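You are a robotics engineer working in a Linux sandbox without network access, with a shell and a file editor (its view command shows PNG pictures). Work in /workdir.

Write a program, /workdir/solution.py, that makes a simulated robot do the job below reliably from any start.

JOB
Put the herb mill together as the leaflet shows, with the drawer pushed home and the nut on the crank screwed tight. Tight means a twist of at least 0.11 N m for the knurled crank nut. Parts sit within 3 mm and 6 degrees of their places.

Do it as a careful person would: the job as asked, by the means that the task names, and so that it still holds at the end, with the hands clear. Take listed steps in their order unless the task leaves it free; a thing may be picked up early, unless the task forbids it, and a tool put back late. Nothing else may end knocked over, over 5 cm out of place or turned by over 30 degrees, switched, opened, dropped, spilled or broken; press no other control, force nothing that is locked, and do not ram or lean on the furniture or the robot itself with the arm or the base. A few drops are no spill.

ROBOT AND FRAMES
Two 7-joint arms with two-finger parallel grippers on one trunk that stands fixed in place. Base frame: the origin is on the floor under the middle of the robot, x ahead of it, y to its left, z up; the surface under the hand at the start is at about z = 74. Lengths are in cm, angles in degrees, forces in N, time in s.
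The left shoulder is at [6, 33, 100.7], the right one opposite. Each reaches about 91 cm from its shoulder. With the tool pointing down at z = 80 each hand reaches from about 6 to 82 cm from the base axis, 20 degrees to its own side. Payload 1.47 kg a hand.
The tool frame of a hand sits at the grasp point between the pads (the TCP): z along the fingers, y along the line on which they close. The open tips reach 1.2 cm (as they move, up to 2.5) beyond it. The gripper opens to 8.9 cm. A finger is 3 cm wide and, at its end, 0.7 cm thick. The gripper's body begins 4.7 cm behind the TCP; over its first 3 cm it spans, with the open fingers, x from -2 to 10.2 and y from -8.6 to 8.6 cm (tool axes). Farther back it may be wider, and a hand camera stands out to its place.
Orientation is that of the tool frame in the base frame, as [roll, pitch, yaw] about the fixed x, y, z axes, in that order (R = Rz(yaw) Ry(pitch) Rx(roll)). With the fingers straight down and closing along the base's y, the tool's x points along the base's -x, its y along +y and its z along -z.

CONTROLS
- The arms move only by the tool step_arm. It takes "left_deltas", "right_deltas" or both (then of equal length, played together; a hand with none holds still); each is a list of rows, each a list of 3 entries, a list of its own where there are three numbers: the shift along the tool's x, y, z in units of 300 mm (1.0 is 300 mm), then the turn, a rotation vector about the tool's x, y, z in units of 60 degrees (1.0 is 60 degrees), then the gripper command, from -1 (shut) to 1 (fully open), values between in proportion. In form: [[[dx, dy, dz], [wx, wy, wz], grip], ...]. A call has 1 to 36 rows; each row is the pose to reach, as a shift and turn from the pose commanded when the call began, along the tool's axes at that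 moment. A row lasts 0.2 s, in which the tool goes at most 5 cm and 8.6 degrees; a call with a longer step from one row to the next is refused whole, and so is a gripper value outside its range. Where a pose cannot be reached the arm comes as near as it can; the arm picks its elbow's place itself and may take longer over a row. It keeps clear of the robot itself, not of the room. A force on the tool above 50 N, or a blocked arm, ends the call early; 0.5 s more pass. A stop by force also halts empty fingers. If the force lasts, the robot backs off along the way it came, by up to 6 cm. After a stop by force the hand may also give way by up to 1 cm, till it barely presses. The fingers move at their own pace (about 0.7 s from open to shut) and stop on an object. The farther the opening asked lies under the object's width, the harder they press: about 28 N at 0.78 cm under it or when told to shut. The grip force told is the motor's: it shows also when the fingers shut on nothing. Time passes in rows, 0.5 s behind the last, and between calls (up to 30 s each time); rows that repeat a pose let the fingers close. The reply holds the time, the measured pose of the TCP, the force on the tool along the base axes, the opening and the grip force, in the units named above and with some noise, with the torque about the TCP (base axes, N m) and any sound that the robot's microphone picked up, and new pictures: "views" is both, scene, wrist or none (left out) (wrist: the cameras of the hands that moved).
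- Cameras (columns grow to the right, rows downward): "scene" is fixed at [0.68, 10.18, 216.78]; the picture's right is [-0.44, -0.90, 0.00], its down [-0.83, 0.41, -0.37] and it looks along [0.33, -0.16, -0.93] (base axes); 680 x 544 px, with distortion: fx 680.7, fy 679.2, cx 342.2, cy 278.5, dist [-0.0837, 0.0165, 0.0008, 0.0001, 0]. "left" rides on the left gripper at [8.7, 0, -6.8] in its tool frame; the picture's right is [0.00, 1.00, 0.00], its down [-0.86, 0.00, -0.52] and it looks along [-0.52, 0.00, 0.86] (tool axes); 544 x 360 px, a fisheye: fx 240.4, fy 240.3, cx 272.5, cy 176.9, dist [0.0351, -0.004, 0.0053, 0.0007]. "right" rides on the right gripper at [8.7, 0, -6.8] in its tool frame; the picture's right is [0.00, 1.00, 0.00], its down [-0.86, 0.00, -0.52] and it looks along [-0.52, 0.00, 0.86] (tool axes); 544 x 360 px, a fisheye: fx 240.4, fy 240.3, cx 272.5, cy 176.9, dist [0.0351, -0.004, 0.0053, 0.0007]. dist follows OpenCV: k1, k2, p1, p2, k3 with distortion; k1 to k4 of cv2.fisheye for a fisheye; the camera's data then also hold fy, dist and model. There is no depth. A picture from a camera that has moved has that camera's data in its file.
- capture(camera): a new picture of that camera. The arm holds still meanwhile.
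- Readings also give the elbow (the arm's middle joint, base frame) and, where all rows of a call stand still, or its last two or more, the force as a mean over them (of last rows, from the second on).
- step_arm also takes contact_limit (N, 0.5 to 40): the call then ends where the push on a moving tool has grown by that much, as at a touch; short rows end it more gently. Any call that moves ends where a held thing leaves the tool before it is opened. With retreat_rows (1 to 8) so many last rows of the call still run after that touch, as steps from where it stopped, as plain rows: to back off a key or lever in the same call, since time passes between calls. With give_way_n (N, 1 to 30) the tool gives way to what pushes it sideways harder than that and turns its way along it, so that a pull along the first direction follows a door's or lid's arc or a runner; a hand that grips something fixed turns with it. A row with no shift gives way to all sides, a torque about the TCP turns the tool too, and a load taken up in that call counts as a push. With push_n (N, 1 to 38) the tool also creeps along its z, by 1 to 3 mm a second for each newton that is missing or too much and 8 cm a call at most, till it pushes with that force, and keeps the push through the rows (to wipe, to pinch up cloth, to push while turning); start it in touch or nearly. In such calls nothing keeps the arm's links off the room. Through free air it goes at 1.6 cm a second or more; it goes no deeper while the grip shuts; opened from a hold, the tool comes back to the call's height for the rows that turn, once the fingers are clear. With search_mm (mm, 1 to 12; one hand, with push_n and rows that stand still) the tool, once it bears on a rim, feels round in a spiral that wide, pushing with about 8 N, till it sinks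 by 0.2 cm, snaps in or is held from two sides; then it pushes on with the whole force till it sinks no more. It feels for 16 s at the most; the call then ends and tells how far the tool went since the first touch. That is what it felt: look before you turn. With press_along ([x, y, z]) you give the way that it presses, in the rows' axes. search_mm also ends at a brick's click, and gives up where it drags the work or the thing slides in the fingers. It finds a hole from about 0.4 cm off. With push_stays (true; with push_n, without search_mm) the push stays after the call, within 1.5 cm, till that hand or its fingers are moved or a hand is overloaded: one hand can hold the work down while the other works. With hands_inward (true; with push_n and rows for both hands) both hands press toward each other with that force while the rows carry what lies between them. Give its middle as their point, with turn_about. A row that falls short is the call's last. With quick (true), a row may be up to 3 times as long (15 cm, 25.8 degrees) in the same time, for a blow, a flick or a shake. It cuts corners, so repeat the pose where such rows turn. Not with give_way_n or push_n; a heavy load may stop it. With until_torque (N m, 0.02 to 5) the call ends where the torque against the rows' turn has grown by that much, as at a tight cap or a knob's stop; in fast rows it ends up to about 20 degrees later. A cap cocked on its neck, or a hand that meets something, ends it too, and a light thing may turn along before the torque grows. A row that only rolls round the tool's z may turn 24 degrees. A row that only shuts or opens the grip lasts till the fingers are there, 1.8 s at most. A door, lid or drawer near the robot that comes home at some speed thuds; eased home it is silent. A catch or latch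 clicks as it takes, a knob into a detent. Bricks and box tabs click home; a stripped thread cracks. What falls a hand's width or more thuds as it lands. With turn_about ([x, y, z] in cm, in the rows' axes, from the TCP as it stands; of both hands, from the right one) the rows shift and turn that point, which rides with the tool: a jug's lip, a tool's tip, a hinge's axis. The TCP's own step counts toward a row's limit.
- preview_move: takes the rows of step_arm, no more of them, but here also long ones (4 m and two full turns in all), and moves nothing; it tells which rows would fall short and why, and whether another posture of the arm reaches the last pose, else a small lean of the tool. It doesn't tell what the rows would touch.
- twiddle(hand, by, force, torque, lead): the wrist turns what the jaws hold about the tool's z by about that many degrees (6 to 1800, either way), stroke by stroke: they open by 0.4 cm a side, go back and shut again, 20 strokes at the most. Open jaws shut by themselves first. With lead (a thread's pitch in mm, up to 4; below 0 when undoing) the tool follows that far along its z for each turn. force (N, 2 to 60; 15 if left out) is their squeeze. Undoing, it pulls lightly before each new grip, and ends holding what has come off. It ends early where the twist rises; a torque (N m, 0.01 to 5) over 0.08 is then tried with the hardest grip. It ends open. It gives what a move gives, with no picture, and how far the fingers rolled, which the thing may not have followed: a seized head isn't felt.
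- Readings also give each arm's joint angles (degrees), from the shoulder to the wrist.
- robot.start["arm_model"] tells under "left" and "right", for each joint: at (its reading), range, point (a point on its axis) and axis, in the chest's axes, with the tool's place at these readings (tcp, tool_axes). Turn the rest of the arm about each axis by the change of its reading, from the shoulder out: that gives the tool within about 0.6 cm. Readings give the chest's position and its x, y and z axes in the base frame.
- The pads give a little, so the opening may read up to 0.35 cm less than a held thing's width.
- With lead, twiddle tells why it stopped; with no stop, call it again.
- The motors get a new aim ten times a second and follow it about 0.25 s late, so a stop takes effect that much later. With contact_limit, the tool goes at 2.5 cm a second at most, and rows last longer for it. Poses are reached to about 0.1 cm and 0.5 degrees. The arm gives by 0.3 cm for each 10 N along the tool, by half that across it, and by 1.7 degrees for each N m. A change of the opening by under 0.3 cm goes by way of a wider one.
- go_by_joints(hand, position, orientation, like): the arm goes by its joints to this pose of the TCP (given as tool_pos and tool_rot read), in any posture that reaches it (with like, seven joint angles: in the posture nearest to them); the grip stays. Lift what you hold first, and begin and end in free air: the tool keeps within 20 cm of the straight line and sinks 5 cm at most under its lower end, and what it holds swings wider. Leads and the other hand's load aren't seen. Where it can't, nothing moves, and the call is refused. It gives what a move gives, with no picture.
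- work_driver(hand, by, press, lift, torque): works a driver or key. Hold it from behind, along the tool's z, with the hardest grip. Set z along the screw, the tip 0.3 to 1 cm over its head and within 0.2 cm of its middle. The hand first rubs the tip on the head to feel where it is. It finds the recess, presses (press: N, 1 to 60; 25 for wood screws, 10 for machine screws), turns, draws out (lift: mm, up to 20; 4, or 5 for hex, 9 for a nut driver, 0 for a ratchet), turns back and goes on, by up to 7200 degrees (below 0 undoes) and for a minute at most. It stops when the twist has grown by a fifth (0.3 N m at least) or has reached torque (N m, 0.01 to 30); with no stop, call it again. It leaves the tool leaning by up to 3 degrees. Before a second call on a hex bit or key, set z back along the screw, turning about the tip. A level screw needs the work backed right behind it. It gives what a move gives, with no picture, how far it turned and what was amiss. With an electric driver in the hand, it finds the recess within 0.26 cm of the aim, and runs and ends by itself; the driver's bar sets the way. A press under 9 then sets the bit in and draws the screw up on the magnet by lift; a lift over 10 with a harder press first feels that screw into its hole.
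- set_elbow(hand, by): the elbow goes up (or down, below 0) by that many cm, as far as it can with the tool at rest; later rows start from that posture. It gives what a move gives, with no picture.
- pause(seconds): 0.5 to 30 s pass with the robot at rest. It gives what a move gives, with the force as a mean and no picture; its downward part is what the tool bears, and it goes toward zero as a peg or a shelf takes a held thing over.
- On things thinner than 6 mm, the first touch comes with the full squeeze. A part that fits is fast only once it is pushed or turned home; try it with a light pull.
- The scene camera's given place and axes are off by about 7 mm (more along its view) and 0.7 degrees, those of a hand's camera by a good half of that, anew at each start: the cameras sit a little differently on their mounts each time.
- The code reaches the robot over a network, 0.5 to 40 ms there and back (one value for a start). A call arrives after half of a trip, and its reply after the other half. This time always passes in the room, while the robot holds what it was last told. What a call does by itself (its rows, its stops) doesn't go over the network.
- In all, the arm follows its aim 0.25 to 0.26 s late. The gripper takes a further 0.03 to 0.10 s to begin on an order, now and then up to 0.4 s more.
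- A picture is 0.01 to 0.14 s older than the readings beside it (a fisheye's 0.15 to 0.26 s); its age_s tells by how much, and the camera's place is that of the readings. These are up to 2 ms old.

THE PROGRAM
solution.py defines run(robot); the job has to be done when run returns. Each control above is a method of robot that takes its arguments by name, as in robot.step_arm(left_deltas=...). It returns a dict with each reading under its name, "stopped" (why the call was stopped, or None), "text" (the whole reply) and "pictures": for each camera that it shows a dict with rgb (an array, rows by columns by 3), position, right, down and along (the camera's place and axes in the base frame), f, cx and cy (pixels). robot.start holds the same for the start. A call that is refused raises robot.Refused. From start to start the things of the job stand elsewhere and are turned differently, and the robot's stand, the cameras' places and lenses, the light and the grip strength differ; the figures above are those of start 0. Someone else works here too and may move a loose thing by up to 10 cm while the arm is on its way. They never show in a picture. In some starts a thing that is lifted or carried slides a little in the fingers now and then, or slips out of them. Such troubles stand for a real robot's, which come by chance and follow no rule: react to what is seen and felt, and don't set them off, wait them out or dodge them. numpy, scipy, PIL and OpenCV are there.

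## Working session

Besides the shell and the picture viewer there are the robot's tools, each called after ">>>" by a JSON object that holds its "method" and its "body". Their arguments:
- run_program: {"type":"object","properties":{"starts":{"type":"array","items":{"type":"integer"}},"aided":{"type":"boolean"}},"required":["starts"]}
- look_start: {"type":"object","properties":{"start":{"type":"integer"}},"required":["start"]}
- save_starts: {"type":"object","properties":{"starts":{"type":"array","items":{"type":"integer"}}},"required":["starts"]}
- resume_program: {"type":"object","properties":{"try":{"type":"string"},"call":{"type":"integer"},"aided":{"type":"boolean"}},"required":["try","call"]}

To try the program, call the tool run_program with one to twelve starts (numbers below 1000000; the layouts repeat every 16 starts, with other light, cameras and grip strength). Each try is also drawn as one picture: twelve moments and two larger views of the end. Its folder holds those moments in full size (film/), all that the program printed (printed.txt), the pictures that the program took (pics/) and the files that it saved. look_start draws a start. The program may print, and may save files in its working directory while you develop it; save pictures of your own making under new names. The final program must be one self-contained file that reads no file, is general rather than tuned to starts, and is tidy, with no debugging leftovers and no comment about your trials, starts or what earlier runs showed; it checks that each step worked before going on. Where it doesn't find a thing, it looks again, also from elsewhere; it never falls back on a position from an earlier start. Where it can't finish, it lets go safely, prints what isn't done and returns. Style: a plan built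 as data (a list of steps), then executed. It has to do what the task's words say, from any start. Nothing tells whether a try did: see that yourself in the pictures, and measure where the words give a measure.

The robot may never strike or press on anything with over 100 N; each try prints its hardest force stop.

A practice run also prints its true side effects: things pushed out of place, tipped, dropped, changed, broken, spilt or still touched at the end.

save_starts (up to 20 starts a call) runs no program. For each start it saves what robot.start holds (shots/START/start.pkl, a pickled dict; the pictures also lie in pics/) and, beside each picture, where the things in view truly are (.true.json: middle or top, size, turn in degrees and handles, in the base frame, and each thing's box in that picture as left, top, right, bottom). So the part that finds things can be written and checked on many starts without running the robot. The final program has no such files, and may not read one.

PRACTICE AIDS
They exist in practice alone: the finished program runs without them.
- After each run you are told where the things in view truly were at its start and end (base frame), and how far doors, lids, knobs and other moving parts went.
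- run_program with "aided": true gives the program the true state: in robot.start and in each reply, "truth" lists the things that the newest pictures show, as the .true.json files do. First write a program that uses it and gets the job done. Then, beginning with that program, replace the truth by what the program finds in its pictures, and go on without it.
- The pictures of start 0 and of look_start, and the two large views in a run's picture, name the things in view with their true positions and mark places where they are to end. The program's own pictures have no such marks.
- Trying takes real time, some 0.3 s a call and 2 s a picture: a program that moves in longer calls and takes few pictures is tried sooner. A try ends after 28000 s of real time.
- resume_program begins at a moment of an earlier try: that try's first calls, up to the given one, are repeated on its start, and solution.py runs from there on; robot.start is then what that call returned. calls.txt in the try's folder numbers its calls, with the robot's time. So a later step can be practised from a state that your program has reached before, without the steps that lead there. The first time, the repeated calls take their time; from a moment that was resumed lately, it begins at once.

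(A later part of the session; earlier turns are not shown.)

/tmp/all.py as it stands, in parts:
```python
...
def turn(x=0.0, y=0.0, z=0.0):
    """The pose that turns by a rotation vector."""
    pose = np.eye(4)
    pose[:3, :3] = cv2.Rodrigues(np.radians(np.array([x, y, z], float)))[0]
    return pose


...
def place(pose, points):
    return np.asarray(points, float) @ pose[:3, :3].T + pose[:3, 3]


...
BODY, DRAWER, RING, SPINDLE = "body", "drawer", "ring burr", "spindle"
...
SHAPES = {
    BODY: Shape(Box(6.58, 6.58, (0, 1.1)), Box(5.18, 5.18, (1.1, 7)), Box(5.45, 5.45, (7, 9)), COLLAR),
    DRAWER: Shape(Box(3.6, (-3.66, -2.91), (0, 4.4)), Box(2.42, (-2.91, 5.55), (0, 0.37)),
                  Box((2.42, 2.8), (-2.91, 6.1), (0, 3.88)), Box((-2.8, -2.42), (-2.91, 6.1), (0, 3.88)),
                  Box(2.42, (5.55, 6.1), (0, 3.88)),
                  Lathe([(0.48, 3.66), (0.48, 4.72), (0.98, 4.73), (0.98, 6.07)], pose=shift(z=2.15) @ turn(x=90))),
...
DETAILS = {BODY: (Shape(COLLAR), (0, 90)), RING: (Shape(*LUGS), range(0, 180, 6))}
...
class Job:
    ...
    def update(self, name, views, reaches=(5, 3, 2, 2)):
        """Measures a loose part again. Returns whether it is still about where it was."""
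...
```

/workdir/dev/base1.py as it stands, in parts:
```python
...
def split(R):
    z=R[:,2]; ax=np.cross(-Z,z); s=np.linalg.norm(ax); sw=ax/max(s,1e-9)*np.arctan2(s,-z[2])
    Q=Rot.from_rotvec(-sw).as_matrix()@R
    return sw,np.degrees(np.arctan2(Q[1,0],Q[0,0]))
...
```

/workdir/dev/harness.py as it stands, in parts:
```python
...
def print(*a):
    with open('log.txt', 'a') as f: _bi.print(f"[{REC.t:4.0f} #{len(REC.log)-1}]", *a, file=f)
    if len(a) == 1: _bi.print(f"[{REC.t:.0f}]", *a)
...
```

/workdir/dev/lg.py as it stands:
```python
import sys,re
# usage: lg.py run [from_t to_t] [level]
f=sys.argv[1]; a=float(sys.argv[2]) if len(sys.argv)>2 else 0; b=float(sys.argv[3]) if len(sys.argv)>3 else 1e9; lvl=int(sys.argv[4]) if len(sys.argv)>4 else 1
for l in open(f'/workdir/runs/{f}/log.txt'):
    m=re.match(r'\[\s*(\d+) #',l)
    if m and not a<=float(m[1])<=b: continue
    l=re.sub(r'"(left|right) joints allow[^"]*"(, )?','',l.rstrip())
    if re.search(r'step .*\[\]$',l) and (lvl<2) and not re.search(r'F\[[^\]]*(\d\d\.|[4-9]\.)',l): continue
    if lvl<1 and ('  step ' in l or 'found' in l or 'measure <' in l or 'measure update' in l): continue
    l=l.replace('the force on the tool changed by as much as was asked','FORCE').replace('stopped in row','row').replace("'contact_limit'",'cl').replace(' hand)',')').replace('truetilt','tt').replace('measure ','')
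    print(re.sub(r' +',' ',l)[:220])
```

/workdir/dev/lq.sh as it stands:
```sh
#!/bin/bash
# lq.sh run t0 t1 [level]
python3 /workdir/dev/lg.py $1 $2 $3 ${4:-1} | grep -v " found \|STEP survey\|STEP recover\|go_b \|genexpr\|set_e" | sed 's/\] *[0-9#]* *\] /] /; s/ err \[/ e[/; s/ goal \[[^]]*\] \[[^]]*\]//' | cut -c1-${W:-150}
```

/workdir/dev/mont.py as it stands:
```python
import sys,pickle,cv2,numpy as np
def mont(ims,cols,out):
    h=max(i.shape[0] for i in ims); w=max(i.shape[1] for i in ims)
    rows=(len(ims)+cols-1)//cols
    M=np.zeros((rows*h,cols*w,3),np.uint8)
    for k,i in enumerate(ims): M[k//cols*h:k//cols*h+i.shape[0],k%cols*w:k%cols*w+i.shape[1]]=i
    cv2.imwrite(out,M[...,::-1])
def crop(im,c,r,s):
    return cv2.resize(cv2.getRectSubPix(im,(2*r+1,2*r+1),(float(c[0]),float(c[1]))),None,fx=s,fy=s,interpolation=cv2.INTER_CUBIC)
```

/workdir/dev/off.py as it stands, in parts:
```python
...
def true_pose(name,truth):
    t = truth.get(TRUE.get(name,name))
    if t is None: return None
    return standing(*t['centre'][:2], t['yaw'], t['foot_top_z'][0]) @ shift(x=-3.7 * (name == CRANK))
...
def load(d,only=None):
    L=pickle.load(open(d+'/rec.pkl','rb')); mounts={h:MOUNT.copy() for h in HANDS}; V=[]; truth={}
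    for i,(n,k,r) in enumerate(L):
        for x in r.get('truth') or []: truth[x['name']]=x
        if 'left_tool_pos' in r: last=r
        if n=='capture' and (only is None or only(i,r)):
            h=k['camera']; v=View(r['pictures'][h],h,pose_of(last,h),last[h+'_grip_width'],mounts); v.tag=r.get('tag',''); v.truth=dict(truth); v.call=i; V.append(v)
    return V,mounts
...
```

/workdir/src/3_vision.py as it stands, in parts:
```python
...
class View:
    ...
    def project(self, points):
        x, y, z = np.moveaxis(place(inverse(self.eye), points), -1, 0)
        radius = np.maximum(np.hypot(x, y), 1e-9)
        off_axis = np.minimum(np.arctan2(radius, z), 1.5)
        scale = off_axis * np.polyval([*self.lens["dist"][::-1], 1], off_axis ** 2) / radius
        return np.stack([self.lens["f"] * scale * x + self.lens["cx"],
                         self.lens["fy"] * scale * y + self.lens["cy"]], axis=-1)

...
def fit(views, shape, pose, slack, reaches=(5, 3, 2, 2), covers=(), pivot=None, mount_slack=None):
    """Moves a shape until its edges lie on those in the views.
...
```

```bash
cd /workdir && grep -n -i "above 50\|over 50\|F\[[^]]*[0-9][0-9]\.[0-9]" runs/021_start146/log.txt | cut -c1-220 | head -20; echo; W=190 dev/lq.sh 021_start155 235 470 | grep -v "home_in\|step mount/insert" | head -50
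```

```text
41:[ 196 #73]       step slide_drawer_in/make_room/draw_body {} l [58.83  3.79 85.06] F[23.2, -6.3, 7.7] w6.07 []

[ 236 #112] STEP push_drawer_home real 437
[ 245 #115] step push_drawer_home {cl: 8} l [47.4 -0.76 80.03] F[-0.6, -0.1, -0.4] w0.01 ['row 19 (left): FORCE']
[ 249 #119] push_drawer_home drawer 0.72 [54.45 -3.45 76.17] yaw -111.0 tilt 0.2 moved [ 0.01 -0.03 -0.03] e[-0.05 0.05 -0.03 -0.02] tt 0
[ 249 #119] STEP mount ring burr real 457
[ 259 #122] update ring burr 0.80 [ 30.97 -12.51 74. ] yaw -0.2 tilt 0.0 moved [-0.03 -0.01 -0. ] e[-0.03 -0.01 -0. -1.16] tt 0
[ 262 #124] update ring burr 0.67 [ 30.92 -12.57 74. ] yaw -0.8 tilt 0.0 moved [-0.05 -0.06 0. ] e[-0.08 -0.07 -0. -1.78] tt 0
[ 265 #126] step mount/fetch/pick {cl: 5} r [ 31.09 -12.57 77.86] F[0.0, -0.2, 0.2] w7.01 ['row 8 (right): FORCE']
[ 266 #127] seat the ring burr in the notches: the fingers met something on their way to the ring burr
[ 284 #140] STEP mount ring burr real 531
[ 305 #144] update ring burr 0.79 [ 34.11 -18.65 74. ] yaw -2.5 tilt 0.0 moved [ 0.09 -0.01 -0. ] e[ 0.01 0.05 -0. -1.5 ] tt 0
[ 309 #146] update ring burr 0.58 [ 34.11 -18.67 74. ] yaw -1.0 tilt 0.0 moved [-0. -0.02 0. ] e[ 0.01 0.03 -0. -0.03] tt 0
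[ 311 #148] update ring burr 0.67 [ 34.07 -18.68 74. ] yaw 119.2 tilt 0.0 moved [-0.04 -0.01 0. ] e[ -0.03 0.02 0. -59.83] tt 0
[ 313 #150] update ring burr 0.65 [ 34.07 -18.71 74. ] yaw -67.7 tilt 0.0 moved [ 0.01 -0.02 0. ] e[ -0.03 -0.01 0. -66.74] tt 0
[ 321 #157] PICK ring burr True right lean 0 twist -34 w 4.56 e[ 0.02 0.01 -0.02 -66.6 ] tt 0
[ 325 #159] check_in_hand ring burr 0.56 [56.57 -4.2 85.47] yaw -111.1 tilt 0.6 moved [-0.01 0.05 0.05] e[ -0.03 0. 0.07 -66.12] tt 0
[ 325 #159] check_in_hand ring burr 0.61 [56.63 -4.28 85.59] yaw -111.1 tilt 1.5 moved [ 0.05 -0.03 0.17] e[ 0.03 -0.08 0.19 -66.13] tt 0
[ 325 #159] check_in_hand ring burr 0.41 [56.79 -4.49 85.62] yaw -111.6 tilt 11.3 moved [ 0.02 -0.01 0.17] e[ 0.19 -0.29 0.22 -66.56] tt 0
[ 325 #159] check_in_hand ring burr 0.54 [56.59 -4.23 85.56] yaw -111.1 tilt 1.9 moved [ 0.2 -0.21 0.11] e[ -0.01 -0.03 0.16 -66.14] tt 0
[ 325 #159] check_in_hand ring burr 0.37 [56.69 -4.34 85.3 ] yaw -110.9 tilt 3.2 moved [ 0.11 -0.09 0.38] e[ 0.09 -0.14 -0.1 -65.95] tt 0
[ 325 #159] check_in_hand ring burr 0.45 [56.72 -4.38 85.09] yaw -111.1 tilt 9.5 moved [-0.05 0.1 0.13] e[ 0.12 -0.18 -0.31 -66.11] tt 0
[ 325 #159] check_in_hand ring burr 0.36 [56.62 -4.28 85.18] yaw -111.2 tilt 4.5 moved [ 0.22 -0.26 0.23] e[ 0.02 -0.08 -0.22 -66.16] tt 0
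[ 325 #159] check_in_hand ring burr 0.29 [56.68 -4.31 84.75] yaw -111.1 tilt 1.3 moved [ 0.1 -0.06 0.33] e[ 0.08 -0.11 -0.65 -66.09] tt 0
[ 325 #159] check_in_hand ring burr 0.32 [56.64 -4.26 83.88] yaw -112.3 tilt 17.9 moved [-0.12 0.22 -0.57] e[ 0.04 -0.06 -1.52 -67.34] tt 0
[ 325 #159] check_in_hand ring burr 0.31 [56.38 -3.98 84.49] yaw -112.4 tilt 18.0 moved [-0.01 0.04 0.05] e[ -0.22 0.22 -0.91 -67.42] tt 0
[ 325 #159] check_in_hand ring burr 0.30 [56.57 -4.13 83.65] yaw -111.2 tilt 4.9 moved [-0.01 0.12 -0.27] e[ -0.03 0.07 -1.75 -66.2 ] tt 0
[ 325 #159] check_in_hand ring burr 0.26 [57.2 -4.94 84.63] yaw -112.1 tilt 16.5 moved [ 0.43 -0.46 0.68] e[ 0.6 -0.74 -0.77 -67.09] tt 0
[ 325 #159] check_in_hand ring burr 0.32 [56.36 -3.97 84.01] yaw -112.0 tilt 13.3 moved [-0.04 0.05 0.06] e[ -0.24 0.23 -1.39 -66.97] tt 0
[ 325 #159] check_body body 0.67 [56.65 -4.2 74. ] yaw -111.3 tilt 0.0 moved [ 0.08 0.05 -0. ] e[-0.05 -0. 0. -0.34] tt 0
[ 412 #259] seat the ring burr in the notches: the ring burr does not go in
[ 412 #259] PUT ring burr [40.75 5.5 74. ] 0
[ 419 #261] step recover/unload/put_down {cl: 3} r [40.72 5.44 77.32] F[-0.6, 0.1, -1.5] w4.51 ['row 9 (right): FORCE']
[ 440 #276] STEP mount ring burr real 818
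[ 465 #280] update ring burr 0.70 [40.7 5.44 74. ] yaw 10.4 tilt 0.0 moved [-0.06 -0.06 -0. ] e[ -0. 0.04 -0. -50.58] tt 0
[ 468 #282] update ring burr 0.71 [40.68 5.4 74. ] yaw 60.5 tilt 0.0 moved [-0.01 -0.04 0. ] e[-0.02 0. -0. -0.48] tt 0
```

```bash
cd /workdir/dev && python3 - <<'EOF'
import pickle,glob,collections
for d in sorted(glob.glob('/workdir/runs/01[5-9]*')+glob.glob('/workdir/runs/02*')):
    try: L=pickle.load(open(d+'/rec.pkl','rb'))
    except Exception: continue
    for i,(n,k,r) in enumerate(L):
        t=r.get('text','')
        for l in t.split('\n'):
            if 'leant' in l or 'above' in l or 'blocked' in l or 'over 50' in l or ('force' in l and 'row' in l and 'changed by' not in l): print(d.split('/')[-1],i,round(r.get('time',0)),r.get('tag'),l[:150])
EOF
```

```text
015_start0 177 401 recover/survey/park the left forearm leant on something, up to 53 N
015_start0 177 401 recover/survey/park stopped in row 13 (left hand): the arm was blocked (forearm on something outside); the commanded pose is now the measured one
015_start0 178 402 recover/survey/park the left forearm leant on something, up to 22 N
015_start0 178 402 recover/survey/park stopped in row 2 (left hand): the arm was blocked (forearm on something outside); the commanded pose is now the measured one
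015_start0 179 404 recover/survey/park the left forearm leant on something, up to 15 N
015_start0 179 404 recover/survey/park stopped in row 5 (left hand): the arm was blocked (forearm on something outside); the commanded pose is now the measured one
015_start0 180 405 recover/survey/park the left forearm leant on something, up to 25 N
015_start0 181 408 recover/survey/park the left forearm leant on something, up to 20 N
021_start126 318 624 fetch/set_aside/pick the left forearm leant on something, up to 7 N
021_start126 319 624 fetch/set_aside/pick the left forearm leant on something, up to 5 N
021_start126 320 625 fetch/set_aside/pick the left forearm leant on something, up to 8 N
021_start126 321 626 fetch/set_aside/pick the left forearm leant on something, up to 8 N
021_start126 322 626 fetch/set_aside/pick the left forearm leant on something, up to 9 N
021_start126 323 628 fetch/set_aside/pick the left forearm leant on something, up to 13 N
021_start126 324 633 fetch/set_aside/put_down the left forearm leant on something, up to 9 N
021_start146 45 117 make_room/set_aside/put_down stopped in row 10 (left hand): the force on the tool passed its limit at 50 N (the readings are from after the stop); the commanded pose is now the me
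```

```bash
cd /workdir/dev && cat ik.py | head -40; cat > t20.py <<'EOF'
from off import *
d='/workdir/runs/021_start155'
V,mounts=load(d,lambda i,r:i in(122,124,144,146,148,150,280,282))
M=pickle.load(open(d+'/meas.pkl','rb')); mounts.update(M[-1][8]); ims=[]
for v in V:
    T=true_pose(RING,v.truth); c=v.project(place(T,[(0,0,1)]))[0]
    im=cv2.resize(cv2.getRectSubPix(v.lens['rgb'],(130,130),tuple(map(float,c))),(290,290),interpolation=cv2.INTER_CUBIC); ims.append((255*(im/255.)**.7).astype(np.uint8))
    detail,turns=DETAILS[RING]
    print(v.call,[round(fit([v],detail,T@turn(z=by),(0,0,0,0,0,3),(2,),[(SHAPES[RING],T@turn(z=by))],T)[1],2) for by in range(0,180,12)])
cv2.imwrite('/tmp/a.png',np.vstack([np.hstack(ims[:4]),np.hstack(ims[4:])])[...,::-1])
EOF
python3 t20.py | sed 's/np.float64//g'
```

```text
from off import *
st=pickle.load(open('/workdir/shots/0/start.pkl','rb')); AM=st['arm_model']
class Arm:
    def __init__(s,h):
        m=AM[h]; s.h=h; J=m['joints'] if 'joints' in m else None
        s.at=np.array(m['at']); s.p=np.array(m['point'],float); s.a=np.array(m['axis'],float); s.a/=norm(s.a)[:,None]
        s.T0=np.eye(4); s.T0[:3,3]=m['tcp']; A=np.array(m['tool_axes']).T; u,_,v=np.linalg.svd(A); s.T0[:3,:3]=u@v; s.C=shift(0,0,100.7)
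    def fk(s,q):
        T=s.C.copy(); P=[];A=[]
        for p,a,d in zip(s.p,s.a,q-s.at):
            P.append(place(T,p)); A.append(T[:3,:3]@a); T=T@shift(*p)@turn(*a*d)@shift(*-p)
        return T@s.T0,np.array(P),np.array(A)
    def ik(s,q,G,W=np.ones(7),k=0):
        q=np.array(q,float)
        for it in range(6):
            T,P,A=s.fk(q); e=np.r_[(origin(G)-origin(T))/100,np.radians(turn_of(G@inverse(T)))]
            if norm(e)<2e-4: break
            J=np.vstack([np.cross(A,(origin(T)-P)/100).T,A.T])*W
            q+=np.degrees(W*(J.T@np.linalg.solve(J@J.T+1e-5*np.eye(6),e)))
        return q
ARM={h:Arm(h) for h in HANDS}
if __name__=='__main__':
    L=pickle.load(open('/workdir/runs/015_start0/rec.pkl','rb')); last=L[0][2]
    for i,(n,k,r) in enumerate(L[:180]):
        if n=='step_arm':
            for h in HANDS:
                if h+'_deltas' in k and len(k[h+'_deltas'])>8 and 'contact_limit' not in k:
                    q=np.array(last[h+'_joint angles']); B=ARM[h].fk(q)[0]
                    for a,b,g in k[h+'_deltas']: q=ARM[h].ik(q,B@shift(*np.array(a)*30)@turn(*np.array(b)*60))
                    print(i,h,np.round(last[h+'_joint angles']),np.round(r[h+'_joint angles']),np.round(q-r[h+'_joint angles']),np.round(ARM[h].fk(q)[1][3]-r[h+'_elbow']))
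        if 'left_elbow' in r: last=r
122 [(0.64), (0.47), (0.27), (0.21), (0.25), (0.39), (0.35), (0.27), (0.18), (0.22), (0.11), (0.12), (0.04), (0.14), (0.23)]
124 [(0.56), (0.39), (0.06), (0.01), (0.01), (0.04), (0.02), (0.07), (0.21), (0.18), (0.07), (0.06), (0.16), (0.21), (0.38)]
144 [(0.81), (0.31), (0.14), (0.01), (0.03), (0.17), (0.23), (0.15), (0.17), (0.12), (0.14), (0.05), (0.1), (0.13), (0.42)]
146 [(0.46), (0.17), (0.03), (0.02), (0.08), (0.19), (0.07), (0.04), (0.17), (0.25), (0.32), (0.17), (0.11), (0.2), (0.24)]
148 [(0.18), (0.2), (0.16), (0.06), (0.13), (0.05), (0.02), (0.12), (0.24), (0.29), (0.1), (0.09), (0.0), (0.0), (0.1)]
150 [(0.3), (0.21), (0.08), (0.12), (0.19), (0.14), (0.05), (0.07), (0.15), (0.29), (0.12), (0.09), (0.01), (0.1), (0.06)]
280 [(0.91), (0.54), (0.27), (0.05), (0.16), (0.17), (0.12), (0.12), (0.18), (0.24), (0.2), (0.26), (0.27), (0.29), (0.39)]
282 [(0.72), (0.37), (0.17), (0.04), (0.01), (0.01), (0.02), (0.02), (0.04), (0.03), (0.13), (0.28), (0.2), (0.19), (0.39)]
```

View /tmp/a.png

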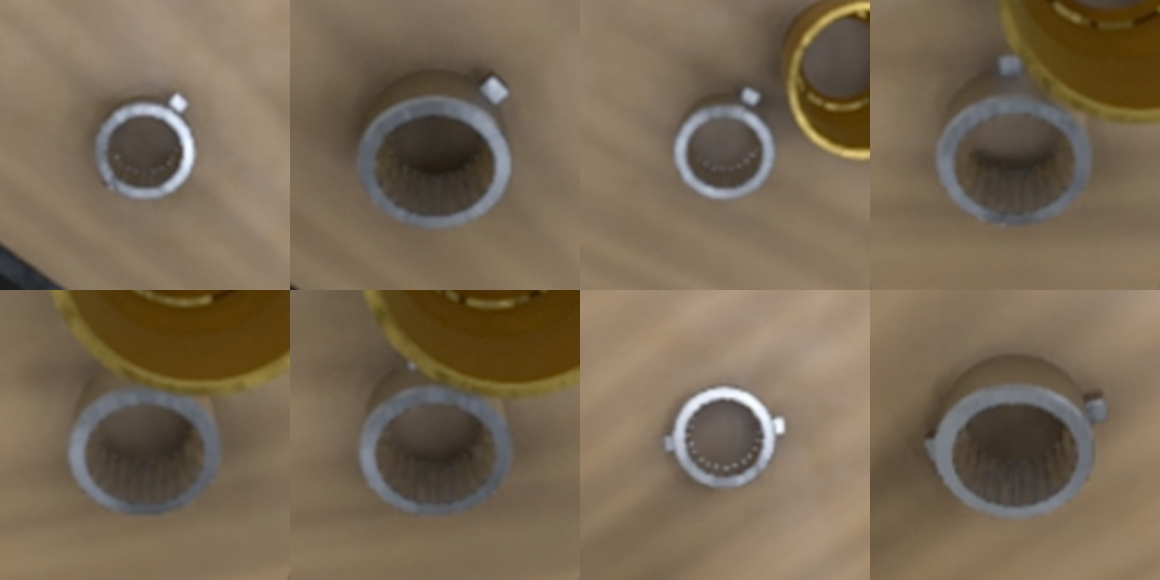

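```bash
cd /workdir && wc -l src/*.py && cat build.sh && cat dev/harness.py
```

```text
   105 src/1_core.py
   119 src/2_shapes.py
   128 src/2b_parts.py
   229 src/3_vision.py
   130 src/3b_hunt.py
   140 src/4_arms.py
   273 src/5_scene.py
   309 src/6_planning.py
   705 src/7_job.py
  2138 total
#!/bin/bash
cd /workdir
cat src/1_core.py src/2_shapes.py src/2b_parts.py src/3_vision.py src/3b_hunt.py src/4_arms.py src/5_scene.py src/6_planning.py src/7_job.py > solution.py
[ "$1" = dev ] && cat dev/harness.py $2 >> solution.py
python3 -c "import ast;ast.parse(open('solution.py').read())" && wc -l solution.py


# ======== DEV HARNESS
import pickle as _pk, time as _tm, builtins as _bi, traceback as _tb, sys as _sys
np.set_printoptions(precision=2, suppress=True, linewidth=200)
def _ctx():
    f = _sys._getframe(); n = []
    while f:
        if hasattr(Job, f.f_code.co_name) and f.f_code.co_name not in ('__init__', 'travel', 'bring'): n.append(f.f_code.co_name)
        f = f.f_back
    return '/'.join(n[::-1][-3:])
class Rec:
    def __init__(s, r):
        s.r = r; s.Refused = r.Refused; s.start = r.start; s.log = [('start', {}, r.start)]; s.truth = {}; s.t = 0; s.t0 = _tm.time(); s.note(r.start); s.meas = []
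    def note(s, rep):
        for x in rep.get('truth') or []: s.truth[x['name']] = x
        s.t = rep.get('time', s.t)
    def __getattr__(s, n):
        def f(**k):
            rep = getattr(s.r, n)(**k); s.note(rep); rep['tag'] = _ctx(); s.log.append((n, k, rep))
            if n != 'capture':
                extra = [l.split('; the commanded')[0][:150] for l in rep['text'].split('\n') if not l.startswith(('left_', 'right_', 'chest', 'time', 'pictures')) and 'so far' not in l and 'joints allow' not in l and l.strip()]
                o = {a: b for a, b in k.items() if 'deltas' not in a and a not in ('position', 'orientation', 'like')}
                hs = [h for h in HANDS if h + '_deltas' in k or k.get('hand') == h]
                if o or extra or any(norm(rep[h + '_ft_force']) > 4 for h in HANDS):
                    print('     ', n[:4], rep['tag'], o, *[f"{h[0]} {np.array(rep[h + '_tool_pos'])} F{rep[h + '_ft_force']} w{rep[h + '_grip_width']}" for h in hs], extra)
            return rep
        return f
    def save(s):
        _pk.dump(s.log, open('rec.pkl', 'wb')); _pk.dump(s.meas, open('meas.pkl', 'wb'))
REC = None
def print(*a):
    with open('log.txt', 'a') as f: _bi.print(f"[{REC.t:4.0f} #{len(REC.log)-1}]", *a, file=f)
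    if len(a) == 1: _bi.print(f"[{REC.t:.0f}]", *a)
TRUE = {BODY: 'herb mill body', DRAWER: 'powder drawer', RING: 'ring burr', SPINDLE: 'burr spindle', HOPPER: 'brass hopper', COVER: 'hopper cover', CRANK: 'mill crank', NUT: 'knurled crank nut'}
PERIOD = {BODY: 360, DRAWER: 360, RING: 180, SPINDLE: 90, HOPPER: 1e-3, COVER: 1e-3, CRANK: 360, NUT: 1e-3}
def true_pose(name):
    t = REC.truth.get(TRUE[name])
    if t is None: return None
    return standing(*t['centre'][:2], t['yaw'], t['foot_top_z'][0]) @ shift(x=-3.7 * (name == CRANK))
def _err(name, pose):
    T = true_pose(name)
    if T is None or pose is None: return ''
    return f"err {np.r_[origin(pose) - origin(T), wrap(yaw_of(pose) - yaw_of(T), PERIOD[name])]} truetilt {REC.truth[TRUE[name]]['tilt']}"
def _spy(cls, name, after=None, before=None):
    f = getattr(cls, name)
    def g(*a, **k):
        if before: before(*a, **k)
        r = f(*a, **k)
        if after: after(r, *a, **k)
        return r
    setattr(cls, name, g)
def _measure(r, s, name, views, pose, slack, *a, **k):
    who = _sys._getframe(2).f_code.co_name
    if who in ('find_part', '<lambda>', 'match'): return
    REC.meas.append((len(REC.log) - 1, who, name, pose, slack, r, dict(s.poses), dict(s.seated), dict(views[0].mounts), s.stand))
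    print('   measure', who, name, f'{r[1]:.2f}', origin(r[0]), f'yaw {yaw_of(r[0]):.1f} tilt {tilt_of(r[0]):.1f} moved', origin(r[0]) - origin(pose), _err(name, r[0]))
_spy(Scene, 'measure', _measure)
def _found(tag, name, r):
    print('   ' + tag, name, f'{r[0]:.2f}', f'{place(r[1], SHAPES[name].middle)} tilt {tilt_of(r[1]):.0f}', _err(name, r[1]) if tilt_of(r[1]) < 20 else REC.truth.get(TRUE[name]) and [REC.truth[TRUE[name]][k] for k in ('centre', 'tilt')])
_spy(Scene, 'find_part', lambda r, s, name, *a: r[1] is not None and _found('found', name, r))
def _scr(r, s, name, views, point=None, radius=0):
    for h in r[:2]: _found(f'HUNT {len(views)}v r{radius} score {h[0]:.2f}', name, h[1:])
    REC.meas.append((len(REC.log) - 1, 'hunt', name, point, radius, r, dict(s.poses), dict(s.seated), dict(views[0].mounts), s.stand, len(views)))
_spy(Scene, 'hunt', _scr)
_spy(Scene, 'suspects', lambda r, s, name, v: print('   SUSPECTS', name, np.array(r).round().tolist(), s.fallen.get(name), REC.truth.get(TRUE[name], {}).get('centre')))
def _dump(s, *a):
    _pk.dump((s.scene.__dict__, dict(s.mounts)), open(f'scene{len(REC.log) - 1}.pkl', 'wb'))
_spy(Job, 'recover', None, _dump)
_spy(Job, 'study_body', lambda r, s, *a: print('   body', origin(s.scene.pose(BODY)), round(yaw_of(s.scene.pose(BODY)), 1), _err(BODY, s.scene.pose(BODY))))
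_spy(Job, 'pick', lambda r, s, name, goals, fitting: print('  PICK', name, fitting, r and f'{s.held.hand} lean {tilt_of(turn(x=180) @ s.held.tool):.0f} twist {twist(s.held.hand, s.arms.aim[s.held.hand]):.0f} w {s.arms.width(s.held.hand)} goal {origin(s.held.goal)} {s.arms.reading[s.held.hand + "_joint angles"]}', _err(name, s.arms.pose(s.held.hand) @ inverse(s.held.tool)) if r else ''))
_spy(Job, 'insert', lambda r, s, seat, *a, **k: print('  INSERTED', s.held.name, origin(inverse(seat) @ s.arms.pose(s.held.hand) @ inverse(s.held.tool))))
_spy(Job, 'draw_body', None, lambda s, site, hand, *a: print('  DRAW', hand, origin(s.scene.pose(BODY)), '->', origin(site)))
for _n in ('survey', 'recover', 'slide_drawer_in', 'push_drawer_home', 'mount', 'start_nut', 'tighten_nut', 'turn_crank', 'inspect', 'set_aside'):
    _spy(Job, _n, None, lambda s, *a, _n=_n: print(' STEP', _n, a[0] if a else '', f'real {_tm.time() - REC.t0:.0f}'))
_spy(Job, 'put_down', None, lambda s: print('  PUT', s.held.name, origin(s.held.goal), round(tilt_of(s.held.goal))))
PLAN = [Step(p.task, getattr(Job, p.skill.__name__), p.arguments) for p in PLAN]
_run = run
def run(robot):
    global REC
    REC = Rec(robot)
    try: _run(REC)
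    except Exception: print(_tb.format_exc()); raise
    finally: print('end', ''); REC.save()
```

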